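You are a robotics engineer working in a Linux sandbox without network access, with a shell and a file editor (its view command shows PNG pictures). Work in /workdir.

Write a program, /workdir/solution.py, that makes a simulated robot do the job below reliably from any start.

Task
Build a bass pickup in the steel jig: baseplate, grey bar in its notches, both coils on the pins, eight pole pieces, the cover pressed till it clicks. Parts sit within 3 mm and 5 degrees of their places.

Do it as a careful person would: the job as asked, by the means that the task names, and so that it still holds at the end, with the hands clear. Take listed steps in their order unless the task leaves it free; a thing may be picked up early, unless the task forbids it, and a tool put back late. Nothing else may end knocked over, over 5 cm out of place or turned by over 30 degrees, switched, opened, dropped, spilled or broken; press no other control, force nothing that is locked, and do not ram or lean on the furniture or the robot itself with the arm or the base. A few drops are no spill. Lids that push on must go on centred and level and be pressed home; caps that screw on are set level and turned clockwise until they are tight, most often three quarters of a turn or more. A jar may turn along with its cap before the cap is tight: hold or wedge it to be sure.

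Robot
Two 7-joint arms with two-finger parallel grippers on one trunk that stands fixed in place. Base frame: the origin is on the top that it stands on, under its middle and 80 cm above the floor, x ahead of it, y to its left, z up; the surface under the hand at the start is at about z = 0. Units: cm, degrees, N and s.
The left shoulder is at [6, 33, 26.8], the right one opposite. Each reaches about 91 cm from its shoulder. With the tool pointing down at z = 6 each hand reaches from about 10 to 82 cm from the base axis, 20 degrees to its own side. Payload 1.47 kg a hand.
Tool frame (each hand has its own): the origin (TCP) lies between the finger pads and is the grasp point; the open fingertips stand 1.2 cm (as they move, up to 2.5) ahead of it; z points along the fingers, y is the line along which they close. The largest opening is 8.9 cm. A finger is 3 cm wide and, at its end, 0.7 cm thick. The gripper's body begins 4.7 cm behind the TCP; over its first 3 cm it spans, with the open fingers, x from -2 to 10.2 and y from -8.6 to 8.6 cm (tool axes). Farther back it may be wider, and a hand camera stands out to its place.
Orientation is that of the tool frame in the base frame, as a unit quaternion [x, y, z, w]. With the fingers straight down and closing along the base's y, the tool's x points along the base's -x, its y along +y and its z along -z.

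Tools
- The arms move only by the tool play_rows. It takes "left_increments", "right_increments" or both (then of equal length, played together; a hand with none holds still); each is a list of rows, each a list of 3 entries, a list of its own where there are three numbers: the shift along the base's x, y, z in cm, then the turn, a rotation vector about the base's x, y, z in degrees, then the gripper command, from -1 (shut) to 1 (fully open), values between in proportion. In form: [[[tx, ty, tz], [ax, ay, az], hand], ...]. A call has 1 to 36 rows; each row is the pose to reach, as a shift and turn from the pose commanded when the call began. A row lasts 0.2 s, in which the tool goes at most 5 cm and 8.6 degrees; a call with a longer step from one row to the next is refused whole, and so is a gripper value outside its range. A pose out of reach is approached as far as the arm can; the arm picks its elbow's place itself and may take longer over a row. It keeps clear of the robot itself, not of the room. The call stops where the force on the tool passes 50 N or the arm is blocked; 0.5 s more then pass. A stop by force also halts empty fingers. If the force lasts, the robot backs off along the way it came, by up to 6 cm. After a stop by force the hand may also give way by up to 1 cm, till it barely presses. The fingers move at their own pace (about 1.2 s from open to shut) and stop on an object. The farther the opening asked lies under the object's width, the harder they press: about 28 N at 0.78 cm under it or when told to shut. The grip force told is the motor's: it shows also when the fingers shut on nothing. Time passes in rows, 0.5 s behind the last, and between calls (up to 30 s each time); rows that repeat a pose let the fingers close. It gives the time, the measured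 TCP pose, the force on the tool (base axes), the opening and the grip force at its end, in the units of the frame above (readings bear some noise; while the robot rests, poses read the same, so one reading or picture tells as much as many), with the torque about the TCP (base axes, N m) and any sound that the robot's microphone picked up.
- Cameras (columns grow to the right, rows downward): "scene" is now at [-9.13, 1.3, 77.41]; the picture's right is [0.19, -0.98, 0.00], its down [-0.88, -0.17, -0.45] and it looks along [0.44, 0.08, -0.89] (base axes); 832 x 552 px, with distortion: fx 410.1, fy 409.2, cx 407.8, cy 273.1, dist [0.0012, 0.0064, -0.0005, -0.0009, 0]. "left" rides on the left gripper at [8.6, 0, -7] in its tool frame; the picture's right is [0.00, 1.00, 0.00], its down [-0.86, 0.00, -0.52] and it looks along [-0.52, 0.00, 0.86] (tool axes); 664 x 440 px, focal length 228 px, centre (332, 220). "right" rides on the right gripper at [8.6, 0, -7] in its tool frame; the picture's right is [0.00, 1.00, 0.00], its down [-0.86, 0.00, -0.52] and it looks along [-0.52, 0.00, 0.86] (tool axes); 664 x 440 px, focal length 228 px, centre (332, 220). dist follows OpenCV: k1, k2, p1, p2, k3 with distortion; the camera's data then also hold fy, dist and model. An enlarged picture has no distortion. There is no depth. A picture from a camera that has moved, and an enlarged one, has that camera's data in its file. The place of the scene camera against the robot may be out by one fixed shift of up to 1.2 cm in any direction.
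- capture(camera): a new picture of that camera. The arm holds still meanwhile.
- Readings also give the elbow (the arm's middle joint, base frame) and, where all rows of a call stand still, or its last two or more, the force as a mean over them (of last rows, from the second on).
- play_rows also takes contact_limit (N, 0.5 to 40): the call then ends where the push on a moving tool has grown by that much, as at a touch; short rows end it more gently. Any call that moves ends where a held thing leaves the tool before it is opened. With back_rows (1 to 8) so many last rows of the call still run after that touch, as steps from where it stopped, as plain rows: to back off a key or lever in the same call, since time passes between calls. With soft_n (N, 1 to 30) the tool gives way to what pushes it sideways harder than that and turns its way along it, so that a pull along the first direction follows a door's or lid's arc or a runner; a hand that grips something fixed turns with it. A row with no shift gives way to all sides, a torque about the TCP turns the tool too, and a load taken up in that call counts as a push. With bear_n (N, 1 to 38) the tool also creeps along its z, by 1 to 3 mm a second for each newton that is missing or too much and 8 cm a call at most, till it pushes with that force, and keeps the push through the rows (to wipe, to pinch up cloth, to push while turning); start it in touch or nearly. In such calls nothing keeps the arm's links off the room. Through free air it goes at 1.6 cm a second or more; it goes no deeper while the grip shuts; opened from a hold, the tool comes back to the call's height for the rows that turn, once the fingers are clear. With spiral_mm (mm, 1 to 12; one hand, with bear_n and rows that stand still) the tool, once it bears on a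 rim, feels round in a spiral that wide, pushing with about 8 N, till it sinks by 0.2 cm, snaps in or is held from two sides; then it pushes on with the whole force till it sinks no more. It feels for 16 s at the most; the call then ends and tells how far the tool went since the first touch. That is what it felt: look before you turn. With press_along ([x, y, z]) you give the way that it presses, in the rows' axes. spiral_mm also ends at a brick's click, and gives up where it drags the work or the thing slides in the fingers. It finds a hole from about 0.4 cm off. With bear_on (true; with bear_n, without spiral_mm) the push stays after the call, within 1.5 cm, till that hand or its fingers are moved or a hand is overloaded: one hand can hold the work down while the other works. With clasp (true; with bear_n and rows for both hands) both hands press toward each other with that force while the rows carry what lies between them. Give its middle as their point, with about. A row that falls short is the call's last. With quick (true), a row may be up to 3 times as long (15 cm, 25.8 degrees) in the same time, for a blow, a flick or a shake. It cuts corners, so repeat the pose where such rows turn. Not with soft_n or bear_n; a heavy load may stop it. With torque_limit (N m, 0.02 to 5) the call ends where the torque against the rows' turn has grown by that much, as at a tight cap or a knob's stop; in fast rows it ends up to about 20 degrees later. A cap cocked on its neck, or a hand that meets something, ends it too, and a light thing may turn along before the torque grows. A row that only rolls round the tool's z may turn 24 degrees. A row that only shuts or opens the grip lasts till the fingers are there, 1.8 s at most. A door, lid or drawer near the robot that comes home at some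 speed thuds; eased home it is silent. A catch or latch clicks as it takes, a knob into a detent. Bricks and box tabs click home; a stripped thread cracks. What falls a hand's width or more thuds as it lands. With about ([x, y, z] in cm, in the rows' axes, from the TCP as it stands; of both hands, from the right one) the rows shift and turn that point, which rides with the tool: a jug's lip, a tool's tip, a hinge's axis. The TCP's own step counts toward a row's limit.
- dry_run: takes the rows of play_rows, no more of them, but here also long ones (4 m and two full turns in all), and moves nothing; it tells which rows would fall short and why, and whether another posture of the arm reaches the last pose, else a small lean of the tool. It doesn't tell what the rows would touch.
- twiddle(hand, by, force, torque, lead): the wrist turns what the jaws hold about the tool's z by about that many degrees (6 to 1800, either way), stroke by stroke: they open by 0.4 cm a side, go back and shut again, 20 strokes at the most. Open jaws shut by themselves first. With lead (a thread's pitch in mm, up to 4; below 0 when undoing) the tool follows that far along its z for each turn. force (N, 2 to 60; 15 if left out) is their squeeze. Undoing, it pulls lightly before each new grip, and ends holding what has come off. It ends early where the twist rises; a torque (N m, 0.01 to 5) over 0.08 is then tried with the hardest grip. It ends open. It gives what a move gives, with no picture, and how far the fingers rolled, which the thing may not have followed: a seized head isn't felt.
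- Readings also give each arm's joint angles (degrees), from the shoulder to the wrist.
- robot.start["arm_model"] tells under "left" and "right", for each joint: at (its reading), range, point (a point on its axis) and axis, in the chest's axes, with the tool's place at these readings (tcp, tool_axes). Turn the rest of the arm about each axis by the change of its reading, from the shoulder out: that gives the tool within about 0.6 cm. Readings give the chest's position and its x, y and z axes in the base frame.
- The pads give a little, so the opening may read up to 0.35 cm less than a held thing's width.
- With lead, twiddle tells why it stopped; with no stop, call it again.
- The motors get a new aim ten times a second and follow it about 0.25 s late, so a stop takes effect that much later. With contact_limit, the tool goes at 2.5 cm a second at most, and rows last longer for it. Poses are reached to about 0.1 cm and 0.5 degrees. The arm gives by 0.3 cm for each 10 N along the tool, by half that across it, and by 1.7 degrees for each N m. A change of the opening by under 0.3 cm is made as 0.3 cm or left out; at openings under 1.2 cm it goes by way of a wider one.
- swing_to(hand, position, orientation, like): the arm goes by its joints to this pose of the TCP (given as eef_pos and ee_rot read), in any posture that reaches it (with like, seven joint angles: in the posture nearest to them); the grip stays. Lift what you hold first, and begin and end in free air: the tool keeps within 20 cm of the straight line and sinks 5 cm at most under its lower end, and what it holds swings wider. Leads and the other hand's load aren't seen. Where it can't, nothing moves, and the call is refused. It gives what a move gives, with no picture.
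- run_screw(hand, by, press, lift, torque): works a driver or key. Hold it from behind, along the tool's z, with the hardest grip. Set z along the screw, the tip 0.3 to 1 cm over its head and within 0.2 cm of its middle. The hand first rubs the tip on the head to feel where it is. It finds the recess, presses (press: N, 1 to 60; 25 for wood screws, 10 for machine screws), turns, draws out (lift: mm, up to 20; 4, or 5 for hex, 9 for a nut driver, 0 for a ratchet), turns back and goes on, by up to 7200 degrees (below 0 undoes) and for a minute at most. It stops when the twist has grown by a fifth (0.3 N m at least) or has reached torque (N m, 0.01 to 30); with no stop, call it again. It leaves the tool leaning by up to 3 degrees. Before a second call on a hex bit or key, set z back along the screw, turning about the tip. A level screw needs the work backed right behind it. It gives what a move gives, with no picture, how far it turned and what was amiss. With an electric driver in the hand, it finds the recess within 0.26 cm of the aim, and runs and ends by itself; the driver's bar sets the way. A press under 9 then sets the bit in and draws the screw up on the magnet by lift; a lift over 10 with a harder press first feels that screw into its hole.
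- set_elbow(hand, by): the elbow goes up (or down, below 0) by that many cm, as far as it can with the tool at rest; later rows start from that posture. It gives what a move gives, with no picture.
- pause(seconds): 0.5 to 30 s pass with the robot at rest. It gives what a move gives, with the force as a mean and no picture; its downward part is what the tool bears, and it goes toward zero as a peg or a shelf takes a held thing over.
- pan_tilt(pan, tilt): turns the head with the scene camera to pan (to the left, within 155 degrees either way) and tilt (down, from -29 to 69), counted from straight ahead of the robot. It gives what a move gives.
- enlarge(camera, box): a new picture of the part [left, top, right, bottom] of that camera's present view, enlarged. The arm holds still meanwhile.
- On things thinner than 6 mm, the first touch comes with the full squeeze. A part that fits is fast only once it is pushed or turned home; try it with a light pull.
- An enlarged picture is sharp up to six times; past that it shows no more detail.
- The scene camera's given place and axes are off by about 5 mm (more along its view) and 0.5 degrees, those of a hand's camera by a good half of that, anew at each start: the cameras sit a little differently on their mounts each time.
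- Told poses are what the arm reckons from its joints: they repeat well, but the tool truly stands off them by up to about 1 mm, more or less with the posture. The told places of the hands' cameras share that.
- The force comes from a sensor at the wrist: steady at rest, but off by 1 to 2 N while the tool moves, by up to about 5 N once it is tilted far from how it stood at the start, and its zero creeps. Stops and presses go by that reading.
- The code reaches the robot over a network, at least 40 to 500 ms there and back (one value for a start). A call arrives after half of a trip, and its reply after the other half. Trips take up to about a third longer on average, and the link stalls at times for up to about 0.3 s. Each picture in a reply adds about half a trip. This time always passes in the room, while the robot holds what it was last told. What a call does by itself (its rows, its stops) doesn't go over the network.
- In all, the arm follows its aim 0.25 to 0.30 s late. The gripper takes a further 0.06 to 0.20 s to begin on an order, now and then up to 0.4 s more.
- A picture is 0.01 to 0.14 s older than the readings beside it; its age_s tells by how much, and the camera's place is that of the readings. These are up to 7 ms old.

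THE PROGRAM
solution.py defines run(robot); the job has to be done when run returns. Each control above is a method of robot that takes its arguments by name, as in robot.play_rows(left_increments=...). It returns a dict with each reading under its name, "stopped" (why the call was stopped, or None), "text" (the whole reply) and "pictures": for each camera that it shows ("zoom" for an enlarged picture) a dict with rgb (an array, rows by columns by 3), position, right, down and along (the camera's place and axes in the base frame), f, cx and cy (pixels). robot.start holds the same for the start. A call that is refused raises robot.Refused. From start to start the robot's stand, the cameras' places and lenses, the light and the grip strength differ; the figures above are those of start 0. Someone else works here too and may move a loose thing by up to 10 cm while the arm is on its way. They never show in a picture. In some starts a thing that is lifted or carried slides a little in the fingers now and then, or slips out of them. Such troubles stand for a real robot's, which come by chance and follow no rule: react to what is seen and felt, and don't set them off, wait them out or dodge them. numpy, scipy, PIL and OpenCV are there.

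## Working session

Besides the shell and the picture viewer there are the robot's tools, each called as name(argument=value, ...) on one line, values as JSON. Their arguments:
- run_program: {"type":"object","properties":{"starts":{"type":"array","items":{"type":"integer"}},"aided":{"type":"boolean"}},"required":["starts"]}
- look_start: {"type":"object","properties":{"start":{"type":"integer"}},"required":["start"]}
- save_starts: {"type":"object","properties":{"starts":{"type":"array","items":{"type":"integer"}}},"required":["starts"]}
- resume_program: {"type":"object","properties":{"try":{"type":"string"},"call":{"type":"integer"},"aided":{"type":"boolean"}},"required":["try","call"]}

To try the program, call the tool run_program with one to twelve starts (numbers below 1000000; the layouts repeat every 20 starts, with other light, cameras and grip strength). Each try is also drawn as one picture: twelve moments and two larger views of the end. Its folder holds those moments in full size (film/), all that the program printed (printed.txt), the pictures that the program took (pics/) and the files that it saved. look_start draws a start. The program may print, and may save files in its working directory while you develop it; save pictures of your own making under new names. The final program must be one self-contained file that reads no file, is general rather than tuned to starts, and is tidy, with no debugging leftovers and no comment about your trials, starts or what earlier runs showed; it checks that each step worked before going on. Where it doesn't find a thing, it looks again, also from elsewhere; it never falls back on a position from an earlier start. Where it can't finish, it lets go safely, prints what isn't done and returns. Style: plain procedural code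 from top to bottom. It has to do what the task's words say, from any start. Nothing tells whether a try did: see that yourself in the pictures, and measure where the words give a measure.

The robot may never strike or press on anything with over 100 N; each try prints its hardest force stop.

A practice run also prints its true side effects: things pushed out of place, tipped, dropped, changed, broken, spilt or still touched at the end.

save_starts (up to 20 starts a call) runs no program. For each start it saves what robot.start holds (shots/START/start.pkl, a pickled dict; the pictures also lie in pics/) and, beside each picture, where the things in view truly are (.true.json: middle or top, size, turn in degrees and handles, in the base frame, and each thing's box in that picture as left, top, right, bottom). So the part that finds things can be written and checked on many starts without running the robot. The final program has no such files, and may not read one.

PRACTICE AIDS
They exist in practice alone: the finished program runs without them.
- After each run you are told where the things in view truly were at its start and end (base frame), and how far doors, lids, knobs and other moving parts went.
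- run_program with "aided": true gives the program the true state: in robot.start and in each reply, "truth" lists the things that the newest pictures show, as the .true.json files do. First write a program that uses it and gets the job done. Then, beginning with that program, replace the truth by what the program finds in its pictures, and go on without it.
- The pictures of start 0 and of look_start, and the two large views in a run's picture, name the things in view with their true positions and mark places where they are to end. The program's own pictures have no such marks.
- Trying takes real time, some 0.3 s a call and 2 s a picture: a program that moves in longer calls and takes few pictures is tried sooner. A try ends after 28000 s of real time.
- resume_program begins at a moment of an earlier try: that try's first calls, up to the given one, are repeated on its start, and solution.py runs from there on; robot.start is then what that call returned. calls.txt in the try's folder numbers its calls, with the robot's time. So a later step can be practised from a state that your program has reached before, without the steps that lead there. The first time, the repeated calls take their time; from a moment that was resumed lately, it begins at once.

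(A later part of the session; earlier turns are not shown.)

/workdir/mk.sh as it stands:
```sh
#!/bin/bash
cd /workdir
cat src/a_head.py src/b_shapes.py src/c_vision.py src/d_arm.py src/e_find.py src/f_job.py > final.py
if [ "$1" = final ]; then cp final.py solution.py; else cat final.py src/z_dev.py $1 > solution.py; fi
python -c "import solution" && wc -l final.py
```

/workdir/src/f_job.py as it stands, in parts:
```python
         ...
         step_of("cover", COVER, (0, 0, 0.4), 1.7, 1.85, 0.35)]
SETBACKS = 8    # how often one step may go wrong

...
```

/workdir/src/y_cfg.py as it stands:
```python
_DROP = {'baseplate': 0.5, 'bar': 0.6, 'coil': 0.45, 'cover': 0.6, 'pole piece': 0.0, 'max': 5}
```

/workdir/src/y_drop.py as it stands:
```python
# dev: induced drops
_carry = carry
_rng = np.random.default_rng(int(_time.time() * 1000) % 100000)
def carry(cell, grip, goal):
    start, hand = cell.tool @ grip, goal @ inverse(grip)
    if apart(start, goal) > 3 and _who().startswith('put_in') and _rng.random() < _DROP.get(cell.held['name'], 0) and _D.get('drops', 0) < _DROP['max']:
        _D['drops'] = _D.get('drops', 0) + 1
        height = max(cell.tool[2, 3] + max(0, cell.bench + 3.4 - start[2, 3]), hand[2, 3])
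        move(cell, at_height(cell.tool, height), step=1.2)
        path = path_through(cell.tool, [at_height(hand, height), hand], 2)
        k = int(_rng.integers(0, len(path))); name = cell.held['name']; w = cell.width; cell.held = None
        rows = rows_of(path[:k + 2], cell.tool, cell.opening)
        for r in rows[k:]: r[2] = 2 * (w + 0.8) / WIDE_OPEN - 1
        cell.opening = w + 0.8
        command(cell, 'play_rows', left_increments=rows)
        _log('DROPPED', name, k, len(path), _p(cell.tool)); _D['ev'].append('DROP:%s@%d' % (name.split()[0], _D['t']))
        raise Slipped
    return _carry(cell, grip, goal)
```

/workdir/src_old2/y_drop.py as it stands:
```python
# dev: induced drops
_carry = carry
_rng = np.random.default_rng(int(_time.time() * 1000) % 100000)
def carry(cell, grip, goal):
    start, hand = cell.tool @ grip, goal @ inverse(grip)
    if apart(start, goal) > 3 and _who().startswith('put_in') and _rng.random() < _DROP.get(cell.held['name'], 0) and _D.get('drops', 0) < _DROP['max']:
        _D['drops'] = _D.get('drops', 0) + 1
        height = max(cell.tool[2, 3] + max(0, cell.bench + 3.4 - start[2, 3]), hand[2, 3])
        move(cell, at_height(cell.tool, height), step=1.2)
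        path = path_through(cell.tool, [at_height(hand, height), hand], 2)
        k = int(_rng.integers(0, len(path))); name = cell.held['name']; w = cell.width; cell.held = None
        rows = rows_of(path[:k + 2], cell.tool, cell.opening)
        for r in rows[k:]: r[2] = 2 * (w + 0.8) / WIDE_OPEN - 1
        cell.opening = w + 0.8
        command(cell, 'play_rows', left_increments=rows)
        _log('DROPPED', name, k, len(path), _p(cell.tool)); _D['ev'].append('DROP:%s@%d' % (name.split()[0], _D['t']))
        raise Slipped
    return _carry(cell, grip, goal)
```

```bash
cd /workdir && cut -c1-140 $(ls -d runs/*_start27 | tail -1)/log.txt | head -90
```

```text
175    . travel<overlook  (26.20 -1.55 19.46 y89.9 t0.2) w 8.85 F [0.4, -0.3, -0.2]   [36, -12, 23, 134, 6, 57, -35]
175 PIC 1 overlook<search_area
177    . travel<overlook  (30.31 -6.65 19.53 y89.9 t0.2) w 8.85 F [0.0, -0.4, -0.5]   [35, 1, 24, 121, 0, 58, -31]
177 PIC 2 overlook<search_area
178    . travel<overlook  (34.12 -1.47 19.49 y90.2 t0.0) w 8.85 F [0.0, 0.1, -0.1]   [31, -3, 20, 126, 1, 57, -40]
178 PIC 3 overlook<search_area
178   found bar on edge 0.84/0.72 (30.27 2.93 4.49 y79.2 t0.0) ok
210    . travel<overlook  (28.28 2.94 17.67 y90.2 t0.0) w 8.85 F [0.2, -0.8, -0.3]   [33, -16, 20, 141, 7, 54, -42]
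210 PIC 4 overlook<confirm
212    . travel<overlook  (32.29 -2.12 17.59 y90.0 t0.0) w 8.85 F [0.3, -0.3, -0.6]   [31, -2, 22, 129, 1, 54, -38]
212 PIC 5 overlook<confirm
214    . travel<overlook  (36.27 2.94 17.65 y90.0 t0.1) w 8.85 F [-0.1, -0.7, -0.3]   [28, -5, 17, 131, 2, 53, -47]
214 PIC 6 overlook<confirm
214   best confirm<confirm bar on edge 0.92 (30.29 2.97 4.45 y79.1 t0.2) d [ 0.02  0.04 -0.05] [ 0.   0.2 -0.1]
214   found bar on edge 0.92/0.89 (30.29 2.97 4.45 y79.1 t0.2) ok
214 CONFIRM bar on edge weak 0.89 (30.29 2.97 4.45 y79.1 t0.0)
214 CHOSE bar on edge (30.29 2.97 4.45 y79.1 t0.0)
220    . travel<pick  (30.24 2.92 12.10 y78.9 t0.1) w 1.43 F [0.1, -0.5, -0.2]   [31, -7, 20, 143, 3, 43, -52]
220 PIC 7 look_at<pick
220   best look_at<pick bar on edge 0.92 (30.30 2.99 4.45 y79.1 t0.0) d [0.01 0.02 0.  ] [ 0. -0.  0.]
222    . travel<pick  (30.35 3.05 12.26 y79.0 t0.2) w 1.43 F [0.1, -0.2, -0.8]   [31, -7, 20, 143, 4, 43, -53]
226    . pick<fit_part  (30.27 3.00 7.74 y79.1 t0.1) w 1.43 F [0.0, -0.2, -0.6]   [31, 0, 20, 146, 0, 35, -50]
226 PIC 8 look_at<pick
226   best look_at<pick bar on edge 0.94 (30.21 2.48 4.45 y79.1 t0.0) d [-0.09 -0.52  0.  ] [-0. -0. -0.]
228    . travel<pick  (29.85 0.39 12.12 y79.1 t0.3) w 1.43 F [0.4, -0.1, -0.6]   [32, -3, 22, 140, 2, 44, -48]
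232    . pick<fit_part  (29.81 0.41 7.71 y79.3 t0.3) w 1.43 F [0.6, -0.5, -0.5]   [32, 3, 22, 142, -2, 35, -46]
232 PIC 9 look_at<pick
232   best look_at<pick bar on edge 0.89 (30.31 3.02 4.45 y79.2 t0.0) d [ 0.1   0.54 -0.  ] [-0.   0.   0.1]
233    . travel<pick  (30.64 5.11 12.23 y79.4 t0.3) w 1.43 F [-0.1, -0.5, -0.2]   [30, -10, 19, 146, 5, 44, -56]
237    . pick<fit_part  (30.73 5.04 7.69 y78.8 t0.2) w 1.43 F [0.3, -0.1, -0.3]   [29, -2, 20, 148, 1, 35, -54]
237 PIC 10 look_at<pick
237   best look_at<pick bar on edge 0.93 (30.31 2.99 4.45 y79.1 t0.0) d [-0.   -0.02 -0.  ] [-0.  0. -0.]
240    . set_fingers<pick  (30.73 5.04 7.69 y78.8 t0.1) w 0.56 F [0.5, 0.1, -0.2]   [29, -2, 20, 148, 1, 35, -54]
241    . carry<set_aside  (30.66 5.07 10.08 y78.8 t0.1) w 0.56 F [0.6, -0.3, -1.3]   [29, -6, 20, 147, 3, 39, -55]
244    . carry<set_aside  (34.77 23.49 10.00 y90.2 t0.1) w 0.56 F [0.1, -0.3, -0.7]   [16, -20, 2, 160, 1, 40, -72]
250    . set_aside<fit_part  (34.77 23.52 4.87 y90.2 t0.1) w 0.56 F [0.4, -0.2, 0.1] 29 force on the tool changed  [16, -10, 2, 163, 1, 27, 
252    . set_fingers<let_go  (34.77 23.52 4.87 y90.2 t0.1) w 1.48 F [0.4, -0.2, -0.4]   [16, -10, 2, 163, 1, 27, -72]
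253    . let_go<set_aside  (34.71 23.55 11.57 y90.2 t0.3) w 1.48 F [0.6, -0.4, 0.2]   [16, -23, 2, 160, 1, 43, -72]
255    . travel<tip_over  (36.48 21.44 8.15 y90.2 t0.2) w 0.0 F [-0.2, 0.0, -0.7]   [17, -12, 4, 157, 1, 35, -70]
258    . tip_over<set_aside  (36.49 21.47 4.98 y90.2 t0.3) w 0.0 F [0.4, -0.3, -0.4]   [17, -6, 4, 158, 2, 27, -70]
262    . tip_over<set_aside  (35.13 21.41 5.13 y90.2 t0.1) w 0.0 F [0.4, -0.6, -0.8]   [18, -8, 4, 161, 1, 28, -69]
264    . set_fingers<let_go  (35.14 21.41 5.12 y90.2 t0.1) w 1.01 F [0.4, -0.5, -0.9]   [18, -8, 4, 161, 1, 28, -69]
265    . let_go<tip_over  (35.08 21.40 11.66 y90.2 t0.3) w 1.01 F [0.4, -0.1, -0.6]   [18, -21, 4, 158, 2, 43, -69]
265 CHOSE bar (33.83 21.43 1.62 y90.2 t0.0)
266    . travel<pick  (33.81 21.43 9.08 y90.2 t0.3) w 2.07 F [0.2, -0.4, -0.5]   [19, -19, 4, 161, 2, 38, -69]
266 PIC 11 look_at<pick
266   best look_at<pick bar 1.00 (34.04 21.43 1.62 y90.2 t0.0) d [ 0.21  0.01 -0.  ] [-0.  0. -0.]
268    . travel<pick  (34.06 21.45 9.13 y90.1 t0.3) w 2.07 F [0.2, -0.2, -0.4]   [18, -18, 4, 161, 2, 38, -69]
272    . pick<fit_part  (34.06 21.43 4.24 y90.1 t0.2) w 2.07 F [0.1, -0.4, -0.8]   [18, -8, 5, 163, 1, 25, -68]
272 PIC 12 look_at<pick
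272   best look_at<pick bar 1.00 (34.06 21.43 1.62 y90.2 t0.0) d [ 0.02 -0.   -0.  ] [-0.  0.  0.]
274    . set_fingers<pick  (34.05 21.43 4.25 y90.1 t0.1) w 1.23 F [0.2, -0.5, -0.6]   [18, -8, 5, 163, 1, 25, -68]
276    . carry<put_in  (34.04 21.45 8.36 y90.1 t0.2) w 1.23 F [0.4, -0.6, -1.0]   [19, -17, 4, 161, 2, 36, -69]
279    . carry<put_in  (28.20 -1.54 8.37 y90.1 t0.2) w 1.23 F [0.4, -0.6, -1.0]   [32, 3, 25, 140, -2, 37, -31]
279 PIC 13 measure_grip<put_in
279   best measure_grip<put_in bar 0.98 (28.21 -1.56 5.75 y90.0 t0.2) d [ 0.01 -0.02  0.01] [-0.1  0.  -0.1]
281    . lower_into<lower_into  (28.23 -1.54 7.27 y90.1 t0.2) w 1.23 F [0.3, -0.3, -0.6]   [32, 5, 25, 141, -4, 35, -30]
285    . lower_into<lower_into  (28.19 -1.62 6.46 y90.5 t0.4) w 1.23 F [0.2, -0.2, 0.1] 12 force on the tool changed  [32, 6, 24, 140, -4, 3
285 LOWER bar True off [-0.   -0.09 -0.01] 
286    . set_fingers<let_go  (28.11 -1.50 6.45 y90.5 t0.4) w 2.16 F [0.5, -0.3, -0.6]   [32, 6, 24, 141, -4, 34, -29]
287    . let_go<put_in  (28.08 -1.55 11.60 y90.4 t0.6) w 2.16 F [1.0, -0.3, -0.9]   [32, -1, 25, 138, 1, 43, -33]
288    . travel<inspect  (31.75 1.01 11.58 y90.2 t0.3) w 2.16 F [0.4, -0.7, -0.4]   [29, -2, 22, 139, 1, 43, -40]
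288 PIC 14 inspect<build
290    . travel<inspect  (24.69 0.91 11.62 y90.2 t0.2) w 2.16 F [0.3, -0.6, -0.9]   [34, -10, 26, 146, 6, 42, -35]
290 PIC 15 inspect<build
290   fit inspect<build jig 0.93 (28.18 -1.56 1.64 y90.1 t0.0) d [-0.02  0.    0.02] [-0. -0. -0.]
290   best inspect<build stack 0.88 (28.17 -1.57 3.46 y90.1 t0.0) d [-0.   -0.03  0.01] [-0.   0.  -0.1]
290   fit is_seated<is_seated bar 0.86 (28.18 -1.58 3.91 y90.5 t0.8) d [ 0.01 -0.01  0.06] [ 0.3 -0.7  0.4]
290 REAL {'play': 73, 'enla': 13, 'playC': 39} cpu 53
```

```bash
cd /workdir && grep -n 'PIC 1[345] \|CHOSE' runs/029_start27/log.txt | head -5; grep -n enlarge runs/029_start27/calls.txt | sed -n 13,16p; python mkres.py 029_start27 14 "del STEPS[1:]; globals()['press_cover'] = lambda c: None; cell.loose.append((PLATE, level((34.7,21.5,cell.bench),90)))" && echo "_DROP = {'baseplate': 1.0, 'max': 5}" > src/y_cfg.py && ./mk.sh "src/y_drop.py src/y_res.py src/y_cfg.py"
```

```text
53:73 PIC 13 overlook<take_stock
59:73 CHOSE baseplate (34.72 21.46 1.62 y90.0 t0.0)
61:96 PIC 14 look_at<pick
65:102 PIC 15 look_at<pick
84:120 CHOSE bar (20.78 21.49 2.26 y89.9 t0.0)
32:32 71.2 s enlarge
34:34 72.9 s enlarge
36:36 96.0 s enlarge
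39:39 102.2 s enlarge
1065 final.py
```

resume_program(try="029_start27", call=34)

```text
start 27: the program ran to its end; ended at 96 s after 15 calls; force stops 0; side effects: none; picture: runs/032_start27/film.png
truly, at the start (base frame, cm): brass baseplate middle [34.7, 21.5, 2.5], turned -90.0 degrees; grey bar middle [20.8, 21.5, 2.6], turned -90.0 degrees; copper coil middle [26.7, 21.5, 2.2], turned -90.0 degrees; copper coil middle [31.7, 11.0, 2.2], turned 0.0 degrees; pole piece middle [20.7, -14.0, 2.7], turned -90.0 degrees; pole piece middle [20.7, -18.2, 2.7], turned -90.0 degrees; pole piece middle [20.7, -22.4, 2.7], turned -90.0 degrees; pole piece middle [20.7, -26.6, 2.7], turned -90.0 degrees; pole piece middle [24.9, -14.0, 2.7], turned -90.0 degrees; pole piece middle [24.9, -18.2, 2.7], turned -90.0 degrees; pole piece middle [24.9, -22.4, 2.7], turned -90.0 degrees; pole piece middle [24.9, -26.6, 2.7], turned -90.0 degrees; black pickup cover middle [33.0, -15.0, 2.7], turned 0.0 degrees; black neck bolt middle [45.0, 24.0, 4.0], turned -98.0 degrees; pencil middle [47.5, 7.0, 0.8], turned -82.0 degrees; mahogany trial block middle [45.0, 24.0, 1.8], turned -98.0 degrees
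truly, at the end (base frame, cm): brass baseplate middle [28.2, -1.5, 4.3], turned -90.0 degrees; grey bar middle [20.8, 21.5, 2.6], turned -90.0 degrees; copper coil middle [26.7, 21.5, 2.2], turned -90.0 degrees; copper coil middle [31.7, 11.0, 2.2], turned 0.0 degrees; pole piece middle [20.7, -14.0, 2.7], turned -90.0 degrees; pole piece middle [20.7, -18.2, 2.7], turned -90.0 degrees; pole piece middle [20.7, -22.4, 2.7], turned -90.0 degrees; pole piece middle [20.7, -26.6, 2.7], turned -90.0 degrees; pole piece middle [24.9, -14.0, 2.7], turned -90.0 degrees; pole piece middle [24.9, -18.2, 2.7], turned -90.0 degrees; pole piece middle [24.9, -22.4, 2.7], turned -90.0 degrees; pole piece middle [24.9, -26.6, 2.7], turned -90.0 degrees; black pickup cover middle [33.0, -15.0, 2.7], turned 0.0 degrees; steel pickup jig middle [28.2, -1.5, 2.7], turned -90.0 degrees; pickup assembly board middle [28.2, -1.5, 2.3], turned -90.0 degrees; cardboard sheet middle [33.8, -2.0, 0.2], turned -89.0 degrees
stuck the cover doesn't click
t 95.7 real 29 pics 4 DROP:baseplate@90
```

```bash
cd /workdir && grep -v '^[0-9]*    \.' $(ls -d runs/*_start27 | tail -1)/log.txt | grep -v 'PIC.*overlook' | cut -c1-140 | head -90
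```

```text
0 CHOSE baseplate (34.70 21.50 1.62 y90.0 t0.0)
76 PIC 1 look_at<pick
76   best look_at<pick baseplate 0.89 (34.71 21.50 1.62 y90.0 t0.0) d [ 0.01 -0.   -0.  ] [-0. -0.  0.]
82 PIC 2 look_at<pick
82   best look_at<pick baseplate 0.94 (34.72 21.52 1.63 y90.0 t0.0) d [0.   0.02 0.01] [ 0. -0.  0.]
90 DROPPED baseplate 13 14 (28.22 -1.65 7.40 y-90.0 t0.2)
94 PIC 3 inspect<build
96 PIC 4 inspect<build
96   fit inspect<build jig 0.96 (28.19 -1.55 1.63 y90.1 t0.0) d [-0.01 -0.    0.01] [-0.  -0.   0.1]
96   best inspect<build stack 0.91 (28.20 -1.52 3.44 y90.3 t0.0) d [ 0.01  0.03 -0.04] [-0.   0.   0.2]
96   fit is_seated<is_seated baseplate 0.91 (28.20 -1.52 3.43 y90.3 t0.2) d [-0.    0.   -0.01] [-0.1  0.   0. ]
96 REAL {'play': 18, 'enla': 4, 'playC': 4} cpu 3
```

```bash
cd /workdir && sed -i 's/k = int(_rng.integers(0, len(path)))/k = int(_rng.integers(min(len(path) - 1, _DROP.get("first", 0)), max(len(path) - _DROP.get("skip", 0), min(len(path), _DROP.get("first", 0) + 1))))/' src/y_drop.py && echo "_DROP = {'baseplate': 1.0, 'max': 6, 'skip': 2, 'first': 3}" > src/y_cfg.py && ./mk.sh "src/y_drop.py src/y_res.py src/y_cfg.py"
```

```text
1065 final.py
```

resume_program(try="029_start27", call=34)

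```text
start 27: the program ran to its end; ended at 157 s after 41 calls; force stops 0; side effects: none; picture: runs/033_start27/film.png
truly, at the start (base frame, cm): brass baseplate middle [34.7, 21.5, 2.5], turned -90.0 degrees; grey bar middle [20.8, 21.5, 2.6], turned -90.0 degrees; copper coil middle [26.7, 21.5, 2.2], turned -90.0 degrees; copper coil middle [31.7, 11.0, 2.2], turned 0.0 degrees; pole piece middle [20.7, -14.0, 2.7], turned -90.0 degrees; pole piece middle [20.7, -18.2, 2.7], turned -90.0 degrees; pole piece middle [20.7, -22.4, 2.7], turned -90.0 degrees; pole piece middle [20.7, -26.6, 2.7], turned -90.0 degrees; pole piece middle [24.9, -14.0, 2.7], turned -90.0 degrees; pole piece middle [24.9, -18.2, 2.7], turned -90.0 degrees; pole piece middle [24.9, -22.4, 2.7], turned -90.0 degrees; pole piece middle [24.9, -26.6, 2.7], turned -90.0 degrees; black pickup cover middle [33.0, -15.0, 2.7], turned 0.0 degrees; black neck bolt middle [45.0, 24.0, 4.0], turned -98.0 degrees; pencil middle [47.5, 7.0, 0.8], turned -82.0 degrees; mahogany trial block middle [45.0, 24.0, 1.8], turned -98.0 degrees
truly, at the end (base frame, cm): brass baseplate middle [28.2, -1.5, 4.3], turned -90.0 degrees; grey bar middle [20.8, 21.5, 2.6], turned -90.0 degrees; copper coil middle [26.7, 21.5, 2.2], turned -90.0 degrees; copper coil middle [31.7, 11.0, 2.2], turned 0.0 degrees; pole piece middle [20.7, -14.0, 2.7], turned -90.0 degrees; pole piece middle [20.7, -18.2, 2.7], turned -90.0 degrees; pole piece middle [20.7, -22.4, 2.7], turned -90.0 degrees; pole piece middle [20.7, -26.6, 2.7], turned -90.0 degrees; pole piece middle [24.9, -14.0, 2.7], turned -90.0 degrees; pole piece middle [24.9, -18.2, 2.7], turned -90.0 degrees; pole piece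 middle [24.9, -22.4, 2.7], turned -90.0 degrees; pole piece middle [24.9, -26.6, 2.7], turned -90.0 degrees; black pickup cover middle [33.0, -15.0, 2.7], turned 0.0 degrees; steel pickup jig middle [28.2, -1.5, 2.7], turned -90.0 degrees; pickup assembly board middle [28.2, -1.5, 2.3], turned -90.0 degrees; cardboard sheet middle [33.8, -2.0, 0.2], turned -89.0 degrees
stuck the cover doesn't click
t 156.9 real 112 pics 14 DROP:baseplate@89 lost:baseplate@95 DROP:baseplate@151
```

```bash
cd /workdir && grep -v '^[0-9]*    \.' $(ls -d runs/*_start27 | tail -1)/log.txt | grep -v 'PIC' | cut -c1-140 | head -120
```

```text
0 CHOSE baseplate (34.70 21.50 1.62 y90.0 t0.0)
76   best look_at<pick baseplate 0.94 (34.71 21.50 1.63 y90.0 t0.0) d [0.01 0.   0.  ] [-0. -0. -0.]
82   best look_at<pick baseplate 0.94 (34.71 21.50 1.64 y90.0 t0.0) d [ 0.   -0.    0.01] [0. 0. 0.]
90 DROPPED baseplate 10 13 (28.19 -1.57 7.42 y-90.0 t0.3)
95   fit inspect<build jig 0.79 (28.20 -1.57 1.63 y90.0 t0.0) d [-0.   -0.02  0.01] [-0.  0.  0.]
95   best inspect<build stack 0.33 (28.23 -1.62 3.48 y90.1 t0.0) d [ 0.04 -0.06 -0.  ] [ 0.  -0.   0.1]
95   fit is_seated<is_seated baseplate 0.37 (28.20 -1.63 3.67 y89.8 t0.6) d [-0.   -0.06  0.19] [ 0.5  0.3 -0.2]
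101   found baseplate 0.87/0.82 (29.22 1.76 3.83 y89.9 t0.1) ok
133   best confirm<confirm baseplate 0.86 (29.21 1.75 3.84 y90.0 t0.3) d [-0.01 -0.01  0.01] [-0.1 -0.3  0.1]
133   found baseplate 0.86/0.85 (29.21 1.75 3.84 y90.0 t0.3) ok
133 CONFIRM baseplate weak 0.85 (29.21 1.75 3.84 y90.0 t0.0)
133 CHOSE baseplate (29.21 1.75 3.84 y90.0 t0.0)
139   best look_at<pick baseplate 0.92 (29.21 1.77 3.84 y90.0 t0.0) d [-0.01  0.02  0.  ] [-0. -0.  0.]
146   best look_at<pick baseplate 0.93 (29.23 1.78 3.85 y90.0 t0.0) d [0.02 0.01 0.01] [ 0. -0. -0.]
152 DROPPED baseplate 2 3 (28.27 -1.53 7.39 y-90.0 t0.2)
157   fit inspect<build jig 0.94 (28.19 -1.55 1.64 y90.1 t0.0) d [-0.01  0.02  0.01] [-0.  -0.   0.1]
157   best inspect<build stack 0.90 (28.21 -1.49 3.46 y90.2 t0.0) d [ 0.02  0.06 -0.03] [-0.  -0.   0.1]
157   fit is_seated<is_seated baseplate 0.90 (28.21 -1.49 3.45 y90.2 t0.2) d [ 0. -0. -0.] [-0.2 -0.1  0. ]
157 REAL {'play': 57, 'enla': 13, 'playC': 7} cpu 36
```

```bash
cd /workdir && echo "_DROP = {'baseplate': 1.0, 'max': 6, 'skip': 5, 'first': 2}" > src/y_cfg.py && ./mk.sh "src/y_drop.py src/y_res.py src/y_cfg.py"
```

```text
1065 final.py
```

resume_program(try="029_start27", call=34)

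```text
start 27: the program ran to its end; ended at 441 s after 147 calls; force stops 0; side effects: none; picture: runs/034_start27/film.png
truly, at the start (base frame, cm): brass baseplate middle [34.7, 21.5, 2.5], turned -90.0 degrees; grey bar middle [20.8, 21.5, 2.6], turned -90.0 degrees; copper coil middle [26.7, 21.5, 2.2], turned -90.0 degrees; copper coil middle [31.7, 11.0, 2.2], turned 0.0 degrees; pole piece middle [20.7, -14.0, 2.7], turned -90.0 degrees; pole piece middle [20.7, -18.2, 2.7], turned -90.0 degrees; pole piece middle [20.7, -22.4, 2.7], turned -90.0 degrees; pole piece middle [20.7, -26.6, 2.7], turned -90.0 degrees; pole piece middle [24.9, -14.0, 2.7], turned -90.0 degrees; pole piece middle [24.9, -18.2, 2.7], turned -90.0 degrees; pole piece middle [24.9, -22.4, 2.7], turned -90.0 degrees; pole piece middle [24.9, -26.6, 2.7], turned -90.0 degrees; black pickup cover middle [33.0, -15.0, 2.7], turned 0.0 degrees; black neck bolt middle [45.0, 24.0, 4.0], turned -98.0 degrees; pencil middle [47.5, 7.0, 0.8], turned -82.0 degrees; mahogany trial block middle [45.0, 24.0, 1.8], turned -98.0 degrees
truly, at the end (base frame, cm): brass baseplate middle [33.0, 15.0, 3.3], turned -91.0 degrees; grey bar middle [20.8, 21.5, 2.6], turned -90.0 degrees; copper coil middle [26.7, 21.5, 2.2], turned -90.0 degrees; copper coil middle [32.0, 10.9, 2.2], turned 0.0 degrees; pole piece middle [20.7, -14.0, 2.7], turned -90.0 degrees; pole piece middle [20.7, -18.2, 2.7], turned -90.0 degrees; pole piece middle [20.7, -22.4, 2.7], turned -90.0 degrees; pole piece middle [20.7, -26.6, 2.7], turned -90.0 degrees; pole piece middle [24.9, -14.0, 2.7], turned -90.0 degrees; pole piece middle [24.9, -18.2, 2.7], turned -90.0 degrees; pole piece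 middle [24.9, -22.4, 2.7], turned -90.0 degrees; pole piece middle [24.9, -26.6, 2.7], turned -90.0 degrees; black pickup cover middle [33.0, -15.0, 2.7], turned 0.0 degrees; steel pickup jig middle [28.2, -1.5, 2.7], turned -90.0 degrees; cardboard sheet middle [33.8, -2.0, 0.2], turned -89.0 degrees; black neck bolt middle [45.0, 24.0, 4.0], turned -98.0 degrees
stuck the baseplate doesn't go into its place
t 440.6 real 552 pics 44 DROP:baseplate@88 lost:baseplate@90 DROP:baseplate@172 lost:baseplate@174 DROP:baseplate@259 lost:baseplate@261 DROP:baseplate@349 lost:baseplate@355 DROP:baseplate@438
```

```bash
cd /workdir && grep -v '^[0-9]*    \.' $(ls -d runs/*_start27 | tail -1)/log.txt | grep -v 'PIC' | cut -c1-120 | head -120
```

```text
0 CHOSE baseplate (34.70 21.50 1.62 y90.0 t0.0)
75   best look_at<pick baseplate 0.93 (34.71 21.50 1.63 y90.0 t0.0) d [ 0.01 -0.    0.  ] [-0. -0. -0.]
82   best look_at<pick baseplate 0.94 (34.72 21.52 1.62 y90.0 t0.0) d [ 0.    0.02 -0.  ] [-0.  0.  0.]
88 DROPPED baseplate 4 13 (31.44 9.90 7.34 y-89.9 t0.2)
96   found baseplate 0.52/0.21 (32.61 13.52 3.38 y88.8 t0.2) ok
127   best confirm<confirm baseplate 0.86 (32.54 13.10 2.74 y89.8 t12.8) d [-0.07 -0.42 -0.64] [-12.6   0.2   1. ]
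127   found baseplate 0.86/0.84 (32.54 13.10 2.74 y89.8 t12.8) ok
127 CONFIRM baseplate weak 0.84 (32.54 13.10 2.74 y89.8 t12.8)
127 CHOSE baseplate (32.54 13.10 2.74 y89.8 t12.8)
135   best look_at<pick baseplate 0.93 (32.56 13.13 2.74 y89.8 t12.8) d [ 0.02  0.03 -0.01] [ 0. -0. -0.]
142   best look_at<pick baseplate 0.90 (32.56 13.16 2.74 y89.8 t12.7) d [-0.    0.03  0.  ] [0.1 0.  0. ]
158 CHOSE baseplate (34.76 21.44 1.62 y90.2 t0.0)
159   best look_at<pick baseplate 0.91 (34.80 21.41 1.63 y90.3 t0.0) d [ 0.04 -0.04  0.  ] [-0.  -0.   0.1]
166   best look_at<pick baseplate 0.95 (34.77 21.46 1.63 y90.3 t0.0) d [-0.03  0.06  0.  ] [ 0. -0.  0.]
172 DROPPED baseplate 5 14 (31.20 8.93 7.37 y-89.8 t0.2)
179   found baseplate 0.84/0.82 (32.25 12.63 2.81 y90.2 t13.8) ok
215   best confirm<confirm baseplate 0.87 (32.26 12.62 2.83 y90.3 t13.8) d [ 0.01 -0.01  0.01] [0.1 0.  0. ]
215   found baseplate 0.87/0.84 (32.26 12.62 2.83 y90.3 t13.8) ok
215 CONFIRM baseplate weak 0.84 (32.26 12.62 2.83 y90.3 t13.8)
215 CHOSE baseplate (32.26 12.62 2.83 y90.3 t13.8)
223   best look_at<pick baseplate 0.93 (32.27 12.63 2.82 y90.3 t13.8) d [ 0.01  0.01 -0.  ] [ 0. -0. -0.]
230   best look_at<pick baseplate 0.90 (32.28 12.65 2.81 y90.3 t13.7) d [ 0.01  0.03 -0.02] [0. 0. 0.]
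245 CHOSE baseplate (34.75 21.42 1.62 y89.8 t0.0)
246   best look_at<pick baseplate 0.93 (34.70 21.43 1.63 y89.8 t0.0) d [-0.05  0.01  0.  ] [-0. -0. -0.]
253   best look_at<pick baseplate 0.95 (34.66 21.46 1.63 y89.8 t0.0) d [-0.04  0.02  0.  ] [ 0. -0.  0.]
259 DROPPED baseplate 4 13 (31.39 9.91 7.34 y-90.2 t0.2)
266   found baseplate 0.85/0.83 (32.31 12.99 2.71 y89.5 t12.8) ok
303   best confirm<confirm baseplate 0.86 (32.31 12.97 2.76 y89.5 t12.9) d [ 0.   -0.02  0.05] [-0.1 -0.1  0.1]
303   found baseplate 0.86/0.83 (32.31 12.97 2.76 y89.5 t12.9) ok
303 CONFIRM baseplate weak 0.83 (32.31 12.97 2.76 y89.5 t12.9)
303 CHOSE baseplate (32.31 12.97 2.76 y89.5 t12.9)
312   best look_at<pick baseplate 0.93 (32.32 13.02 2.74 y89.5 t12.9) d [ 0.01  0.04 -0.01] [-0.  0. -0.]
318   best look_at<pick baseplate 0.89 (32.34 13.03 2.74 y89.6 t12.8) d [ 0.02  0.01 -0.  ] [0. 0. 0.]
335 CHOSE baseplate (34.78 21.40 1.62 y90.1 t0.0)
336   best look_at<pick baseplate 0.92 (34.79 21.40 1.62 y90.2 t0.0) d [ 0.02 -0.   -0.  ] [-0.  -0.   0.2]
342   best look_at<pick baseplate 0.94 (34.79 21.44 1.62 y90.2 t0.0) d [-0.01  0.04  0.  ] [ 0. -0. -0.]
349 DROPPED baseplate 6 13 (30.39 6.17 7.30 y-89.8 t0.5)
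356   fit inspect<build jig 0.93 (28.21 -1.55 1.63 y90.1 t0.0) d [ 0.01 -0.    0.01] [-0.   0.   0.1]
356   best inspect<build stack 0.46 (28.27 -1.61 3.46 y89.9 t0.0) d [ 0.06 -0.06 -0.02] [-0.  -0.  -0.1]
356   fit is_seated<is_seated baseplate 0.46 (28.18 -1.62 3.66 y89.9 t0.6) d [-0.03 -0.07  0.17] [-0.4 -0.5 -0.2]
362   found baseplate 0.56/0.22 (31.46 10.27 3.64 y91.6 t0.1) ok
393   best confirm<confirm baseplate 0.88 (31.48 10.03 3.23 y91.5 t8.0) d [ 0.02 -0.24 -0.4 ] [-7.9 -0.  -0.1]
393   found baseplate 0.88/0.90 (31.48 10.03 3.23 y91.5 t8.0) ok
393 CONFIRM baseplate weak 0.90 (31.48 10.03 3.23 y91.5 t8.0)
393 CHOSE baseplate (31.48 10.03 3.23 y91.5 t8.0)
402   best look_at<pick baseplate 0.92 (31.48 10.06 3.23 y91.5 t8.0) d [ 0.01  0.04 -0.01] [0. 0. 0.]
409   best look_at<pick baseplate 0.89 (31.48 10.08 3.22 y91.5 t7.9) d [-0.01  0.01 -0.  ] [0. 0. 0.]
424 CHOSE baseplate (34.79 21.43 1.62 y89.6 t0.0)
426   best look_at<pick baseplate 0.94 (34.83 21.39 1.62 y89.5 t0.0) d [ 0.04 -0.04 -0.  ] [-0.  -0.  -0.1]
432   best look_at<pick baseplate 0.94 (34.80 21.42 1.63 y89.5 t0.0) d [-0.03  0.03  0.01] [ 0. -0.  0.]
438 DROPPED baseplate 3 13 (32.08 11.83 7.31 y-90.3 t0.1)
441 REAL {'play': 260, 'enla': 39, 'playC': 66} cpu 191
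```

```bash
cd /workdir && sed -i 's/^SETBACKS = 8 /SETBACKS = 12 /' src/f_job.py && grep -n -A12 'CHOSE cover' runs/029_start29/log.txt | cut -c1-130; grep -B40 'CHOSE cover' runs/029_start29/log.txt | grep PIC; tail -22 runs/029_start29/calls.txt; grep -A40 'CHOSE cover' runs/029_start29/log.txt | tail -28 | cut -c1-200
```

```text
707:1256 CHOSE cover (33.02 -10.03 1.57 y-0.0 t0.0)
708-1263    . travel<pick  (33.05 -9.99 10.24 y-180.0 t0.3) w 6.48 F [1.0, 0.3, 0.2]   [-63, -36, 114, 115, 40, 56, 30]
709-1263 PIC 169 look_at<pick
710-1263   best look_at<pick cover 0.92 (32.97 -10.12 1.58 y0.0 t0.0) d [-0.05 -0.1   0.01] [-0.  0.  0.]
711-1265    . travel<pick  (32.93 -10.13 9.97 y180.0 t0.4) w 6.48 F [1.1, 0.3, 0.2]   [-63, -36, 114, 116, 40, 55, 30]
712-1270    . pick<fit_part  (33.04 -10.14 4.24 y180.0 t0.5) w 6.48 F [0.8, 0.4, 0.6]   [-68, -41, 122, 116, 48, 50, 26]
713-1270 PIC 170 look_at<pick
714-1270   best look_at<pick cover 0.90 (32.95 -10.09 1.61 y-0.0 t0.0) d [-0.01  0.03  0.03] [-0.   0.  -0.1]
715-1273    . set_fingers<pick  (33.04 -10.15 4.27 y179.9 t0.5) w 5.56 F [0.8, 0.3, 0.9]   [-68, -41, 122, 116, 48, 50, 26]
716-1275    . carry<carry  (32.97 -10.08 9.62 y180.0 t0.3) w 5.56 F [0.4, 0.6, -0.1]   [-64, -36, 115, 116, 41, 55, 30]
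717-1278    . carry<carry  (28.19 3.28 9.75 y90.3 t0.1) w 5.56 F [1.0, 0.0, -0.3]   [-56, 18, 108, 146, -26, 42, -17]
718-1278 PIC 171 measure_grip<put_in
719-1278   best measure_grip<put_in cover 0.88 (28.19 3.33 7.10 y90.4 t0.1) d [ 0.   -0.03  0.01] [ 0.1 -0.1  0. ]
1229 PIC 164 look_at<pick
1235 PIC 165 look_at<pick
1243 PIC 166 measure_grip<put_in
1254 PIC 167 inspect<build
1256 PIC 168 inspect<build
476 1256.5 s play_rows
477 1256.8 s enlarge
478 1262.9 s play_rows
479 1263.2 s enlarge
480 1265.2 s play_rows
481 1270.1 s play_rows
482 1270.4 s enlarge
483 1273.0 s play_rows
484 1274.8 s play_rows
485 1278.5 s play_rows
486 1278.7 s enlarge
487 1281.0 s play_rows
488 1283.1 s play_rows
489 1301.5 s play_rows
490 1304.7 s play_rows
491 1307.2 s play_rows
492 1308.4 s play_rows
493 1309.8 s play_rows
494 1310.0 s enlarge
495 1311.8 s play_rows
496 1312.0 s enlarge
497 1314.9 s play_rows
1263    . travel<pick  (33.05 -9.99 10.24 y-180.0 t0.3) w 6.48 F [1.0, 0.3, 0.2]   [-63, -36, 114, 115, 40, 56, 30]
1263 PIC 169 look_at<pick
1263   best look_at<pick cover 0.92 (32.97 -10.12 1.58 y0.0 t0.0) d [-0.05 -0.1   0.01] [-0.  0.  0.]
1265    . travel<pick  (32.93 -10.13 9.97 y180.0 t0.4) w 6.48 F [1.1, 0.3, 0.2]   [-63, -36, 114, 116, 40, 55, 30]
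1270    . pick<fit_part  (33.04 -10.14 4.24 y180.0 t0.5) w 6.48 F [0.8, 0.4, 0.6]   [-68, -41, 122, 116, 48, 50, 26]
1270 PIC 170 look_at<pick
1270   best look_at<pick cover 0.90 (32.95 -10.09 1.61 y-0.0 t0.0) d [-0.01  0.03  0.03] [-0.   0.  -0.1]
1273    . set_fingers<pick  (33.04 -10.15 4.27 y179.9 t0.5) w 5.56 F [0.8, 0.3, 0.9]   [-68, -41, 122, 116, 48, 50, 26]
1275    . carry<carry  (32.97 -10.08 9.62 y180.0 t0.3) w 5.56 F [0.4, 0.6, -0.1]   [-64, -36, 115, 116, 41, 55, 30]
1278    . carry<carry  (28.19 3.28 9.75 y90.3 t0.1) w 5.56 F [1.0, 0.0, -0.3]   [-56, 18, 108, 146, -26, 42, -17]
1278 PIC 171 measure_grip<put_in
1278   best measure_grip<put_in cover 0.88 (28.19 3.33 7.10 y90.4 t0.1) d [ 0.   -0.03  0.01] [ 0.1 -0.1  0. ]
1281    . lower_into<lower_into  (28.15 3.42 8.55 y89.8 t0.3) w 5.56 F [0.8, 0.7, -0.4]   [-52, 16, 104, 147, -24, 39, -19]
1283    . lower_into<lower_into  (28.13 3.31 8.31 y89.8 t0.3) w 5.56 F [1.2, 0.0, -0.5] 6 force on the tool changed   [-51, 15, 103, 147, -24, 39, -19]
1302    . lower_into<lower_into  (28.05 3.47 6.58 y89.7 t0.5) w 5.56 F [4.8, -2.1, 7.0]   [-43, 10, 95, 148, -18, 34, -24]
1302 LOWER cover True off [-0.12  0.11  0.08] SPIRAL from [-0.03 -0.05  1.81]
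1305    . put_in<fit_part  (28.10 3.21 5.98 y90.4 t0.3) w 5.56 F [-0.7, 2.3, 5.2] 12 force on the tool passed  ['heard: snap'] [-36, 8, 87, 148, -15, 32, -25]
1307    . set_fingers<let_go  (28.11 3.20 5.98 y90.4 t0.3) w 6.53 F [0.7, 0.3, 0.0]   [-36, 8, 87, 148, -15, 32, -25]
1308    . let_go<put_in  (28.13 3.21 11.51 y90.4 t0.2) w 6.53 F [0.5, 0.3, -0.1]   [-60, 21, 113, 145, -27, 46, -16]
1310    . travel<inspect  (31.67 5.89 11.63 y90.2 t0.1) w 6.53 F [0.8, 0.4, 0.0]   [-63, 23, 110, 145, -30, 48, -21]
1310 PIC 172 inspect<build
1312    . travel<inspect  (24.63 5.78 11.55 y90.2 t0.2) w 6.53 F [0.8, 0.5, 0.2]   [-69, 29, 123, 153, -32, 49, -10]
1312 PIC 173 inspect<build
1312   fit inspect<build jig 0.81 (28.19 3.33 1.58 y90.0 t0.0) d [ 0.03 -0.01  0.01] [ 0.  0. -0.]
1312   best inspect<build stack 0.87 (28.16 3.34 3.48 y90.3 t0.0) d [-0.02 -0.06  0.03] [-0.  -0.   0.2]
1312   fit is_seated<is_seated cover 0.90 (28.17 3.33 3.87 y90.4 t0.4) d [ 0.01 -0.01 -0.  ] [-0.2 -0.3  0.1]
1315    . run<run  (24.60 5.76 23.61 y90.0 t0.0) w 6.53 F [0.7, 0.0, 0.6]   [-72, 40, 137, 140, -27, 73, -9]
1315 REAL {'pan_': 1, 'capt': 2, 'enla': 157, 'play': 1021, 'swin': 9, 'playC': 226} cpu 532
```

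```bash
cd /workdir && for r in 028_start26 028_start13 027_start22 029_start29; do echo $r; grep -B1 'LOWER' runs/$r/log.txt | grep -v '^--' | paste - - | sed -E 's/.*(\[[-0-9, ]+\])\s+([0-9]+ LOWER.*)/\1 \2/' | cut -c1-150; done; grep -h 'heard' runs/02[789]*/log.txt | cut -c1-150
```

```text
028_start26
[56, -14, -16, 164, -8, 30, -43] 118 LOWER baseplate True off [0.06 0.   0.33] 
[33, -15, 9, 164, 5, 31, -52] 176 LOWER bar True off [ 0.03  0.02 -0.03] 
[30, -14, 10, 161, 5, 34, -54] 206 LOWER first coil True off [ 0.02 -0.03  0.02] 
[36, -20, 8, 164, 4, 36, -50] 232 LOWER second coil True off [ 0.02 -0.04  0.46] 
[33, -12, 11, 157, 3, 35, -48] 259 LOWER pole piece 1 True off [ 0.03 -0.02  0.47] 
[34, -16, 14, 160, 5, 36, -47] 286 LOWER pole piece 2 True off [-0.01 -0.03  0.6 ] 
[30, -15, 12, 159, 5, 36, -53] 315 LOWER pole piece 3 True off [ 0.05 -0.02  0.42] 
[32, -18, 14, 162, 8, 37, -52] 343 LOWER pole piece 4 True off [ 0.07 -0.03  0.63] 
[26, -17, 14, 161, 6, 37, -56] 372 LOWER pole piece 5 True off [ 0.02 -0.02  0.53] 
[27, -24, 16, 167, 12, 36, -58] 457 LOWER pole piece 6 True off [-0.05  0.07  0.6 ] SPIRAL from [ 0.03 -0.01  1.6 ]
[22, -20, 15, 163, 8, 38, -61] 487 LOWER pole piece 7 True off [ 0.03 -0.08  0.63] 
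[23, -25, 17, 167, 12, 38, -61] 517 LOWER pole piece 8 True off [ 0.03 -0.03  0.56] 
[16, -18, 28, 163, 16, 33, -60] 550 LOWER cover True off [ 0.02 -0.    0.09] 
028_start13
[44, 7, 13, 141, -3, 33, -30] 114 LOWER baseplate True off [0.01 0.03 0.26] 
[34, 6, 22, 141, -4, 34, -30] 172 LOWER bar True off [ 0.06 -0.06 -0.06] 
[27, 6, 28, 139, -5, 36, -31] 200 LOWER first coil True off [0.04 0.02 0.02] 
[31, 1, 28, 143, -5, 34, -28] 244 LOWER second coil True off [-0.03  0.14  0.32] SPIRAL from [-0.02  0.01  0.67]
[29, 9, 30, 134, -8, 38, -26] 269 LOWER pole piece 1 True off [ 0.03 -0.07  0.62] 
[27, 8, 34, 136, -8, 39, -24] 296 LOWER pole piece 2 True off [-0.01  0.02  0.65] 
[22, 8, 35, 136, -8, 39, -29] 323 LOWER pole piece 3 True off [ 0.04 -0.05  0.6 ] 
[19, 5, 40, 140, -6, 38, -26] 350 LOWER pole piece 4 True off [-0.04 -0.03  0.66] 
[14, 5, 41, 139, -7, 38, -30] 378 LOWER pole piece 5 True off [0.02 0.02 0.43] 
[13, 2, 46, 143, -4, 37, -30] 405 LOWER pole piece 6 True off [0.01 0.01 0.53] 
[5, 1, 48, 143, -3, 37, -34] 435 LOWER pole piece 7 True off [0.06 0.01 0.48] 
[3, -2, 54, 145, 1, 37, -34] 463 LOWER pole piece 8 True off [-0.03  0.01  0.65] 
[-10, 14, 66, 140, -23, 36, -17] 495 LOWER cover True off [ 0.02 -0.01  0.08] 
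027_start22
[54, -14, -13, 163, -7, 30, -43] 119 LOWER baseplate True off [0.02 0.01 0.35] 
[32, -15, 11, 164, 4, 31, -50] 186 LOWER bar True off [ 0.03  0.19 -0.08] SPIRAL from [ 0.05 -0.13  0.52]
[29, -15, 12, 162, 5, 33, -53] 217 LOWER first coil True off [ 0.03 -0.01  0.04] 
[36, -23, 9, 164, 5, 38, -51] 243 LOWER second coil False off [ 0.12 -0.02  1.37] 
[35, -21, 10, 165, 5, 35, -49] 258 LOWER second coil True off [ 0.04 -0.01  0.47] SPIRAL from [0.06 0.05 0.76]
[33, -12, 12, 157, 2, 35, -46] 287 LOWER pole piece 1 True off [ 0.02 -0.05  0.62] 
[34, -17, 14, 161, 5, 35, -46] 316 LOWER pole piece 2 True off [ 0.06 -0.01  0.62] 
[30, -16, 12, 160, 5, 34, -53] 351 LOWER pole piece 3 True off [0.2  0.29 0.65] SPIRAL from [ 0.06 -0.04  1.8 ]
[31, -19, 15, 163, 8, 36, -51] 382 LOWER pole piece 4 True off [-0.01 -0.09  0.5 ] SPIRAL from [ 0.06 -0.03  1.76]
[26, -18, 15, 162, 5, 36, -53] 414 LOWER pole piece 5 True off [-0.01 -0.03  0.63] 
[28, -22, 16, 165, 9, 37, -54] 445 LOWER pole piece 6 True off [-0.01 -0.01  0.55] 
[22, -20, 15, 164, 7, 36, -58] 477 LOWER pole piece 7 True off [ 0.02 -0.01  0.65] 
[25, -25, 17, 167, 11, 38, -58] 510 LOWER pole piece 8 True off [ 0.04 -0.01  0.54] 
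[18, -16, 26, 163, 14, 32, -58] 545 LOWER cover True off [ 0.04 -0.01  0.16] 
029_start29
[45, 0, 9, 150, 0, 31, -37] 122 LOWER baseplate True off [0.03 0.03 0.35] 
[22, -1, 30, 147, 1, 34, -39] 904 LOWER first coil True off [-0.03  0.05  0.01] 
[26, -6, 30, 151, 4, 34, -38] 998 LOWER second coil True off [-0.08 -0.05  0.4 ] SPIRAL from [0.02 0.05 0.76]
[23, 2, 32, 142, -2, 37, -34] 1029 LOWER pole piece 1 True off [ 0.05 -0.    0.6 ] 
[21, -1, 36, 145, 0, 36, -32] 1059 LOWER pole piece 2 True off [ 0.02 -0.08  0.63] 
[17, -1, 36, 145, -2, 36, -36] 1090 LOWER pole piece 3 True off [0.03 0.01 0.64] 
[16, -4, 40, 148, 4, 37, -37] 1121 LOWER pole piece 4 True off [ 0.03 -0.    0.56] 
[11, -5, 41, 149, 4, 35, -42] 1152 LOWER pole piece 5 True off [-0.03  0.02  0.59] 
[8, -9, 48, 151, 9, 36, -42] 1184 LOWER pole piece 6 True off [0.01 0.02 0.54] 
[-1, -10, 52, 151, 11, 36, -49] 1218 LOWER pole piece 7 True off [ 0.08 -0.04  0.62] 
[-3, -17, 58, 154, 23, 37, -54] 1250 LOWER pole piece 8 True off [ 0.06 -0.02  0.58] 
[-43, 10, 95, 148, -18, 34, -24] 1302 LOWER cover True off [-0.12  0.11  0.08] SPIRAL from [-0.03 -0.05  1.81]
579    . put_in<fit_part  (28.17 8.43 6.45 y89.5 t2.1) w 5.56 F [1.6, -0.9, -1.3] 13 force on the tool changed ['heard: snap'] [8, -11, 42, 158, 18, 3
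548    . put_in<fit_part  (28.35 13.32 6.54 y90.5 t0.5) w 5.56 F [0.7, -0.2, 0.9] 13 force on the tool changed ['heard: snap'] [18, -16, 26, 163, 14, 
510    . put_in<fit_part  (28.31 -1.77 6.47 y89.5 t1.3) w 5.61 F [-1.1, 2.1, 2.3] 13 force on the tool changed ['heard: snap'] [-9, 17, 65, 138, -25, 
740    . put_in<fit_part  (28.23 8.35 6.43 y90.0 t0.5) w 5.57 F [-0.2, -0.1, 0.7] 13 force on the tool changed ['heard: snap'] [12, -10, 38, 157, 12, 
498    . put_in<fit_part  (28.33 -1.72 6.21 y89.5 t0.5) w 5.57 F [-4.8, 8.9, 28.6]  ['heard: snap'] [-8, 15, 64, 139, -24, 36, -15]
554    . put_in<fit_part  (28.34 13.50 6.85 y90.0 t0.5) w 5.57 F [0.5, -1.1, 1.4] 13 force on the tool changed ['heard: snap'] [16, -17, 28, 163, 15, 
573    . put_in<fit_part  (28.33 8.37 7.07 y90.2 t0.3) w 5.56 F [0.9, -0.9, 1.1] 13 force on the tool changed ['heard: snap'] [6, -12, 45, 156, 15, 33
1305    . put_in<fit_part  (28.10 3.21 5.98 y90.4 t0.3) w 5.56 F [-0.7, 2.3, 5.2] 12 force on the tool passed  ['heard: snap'] [-36, 8, 87, 148, -15, 
```

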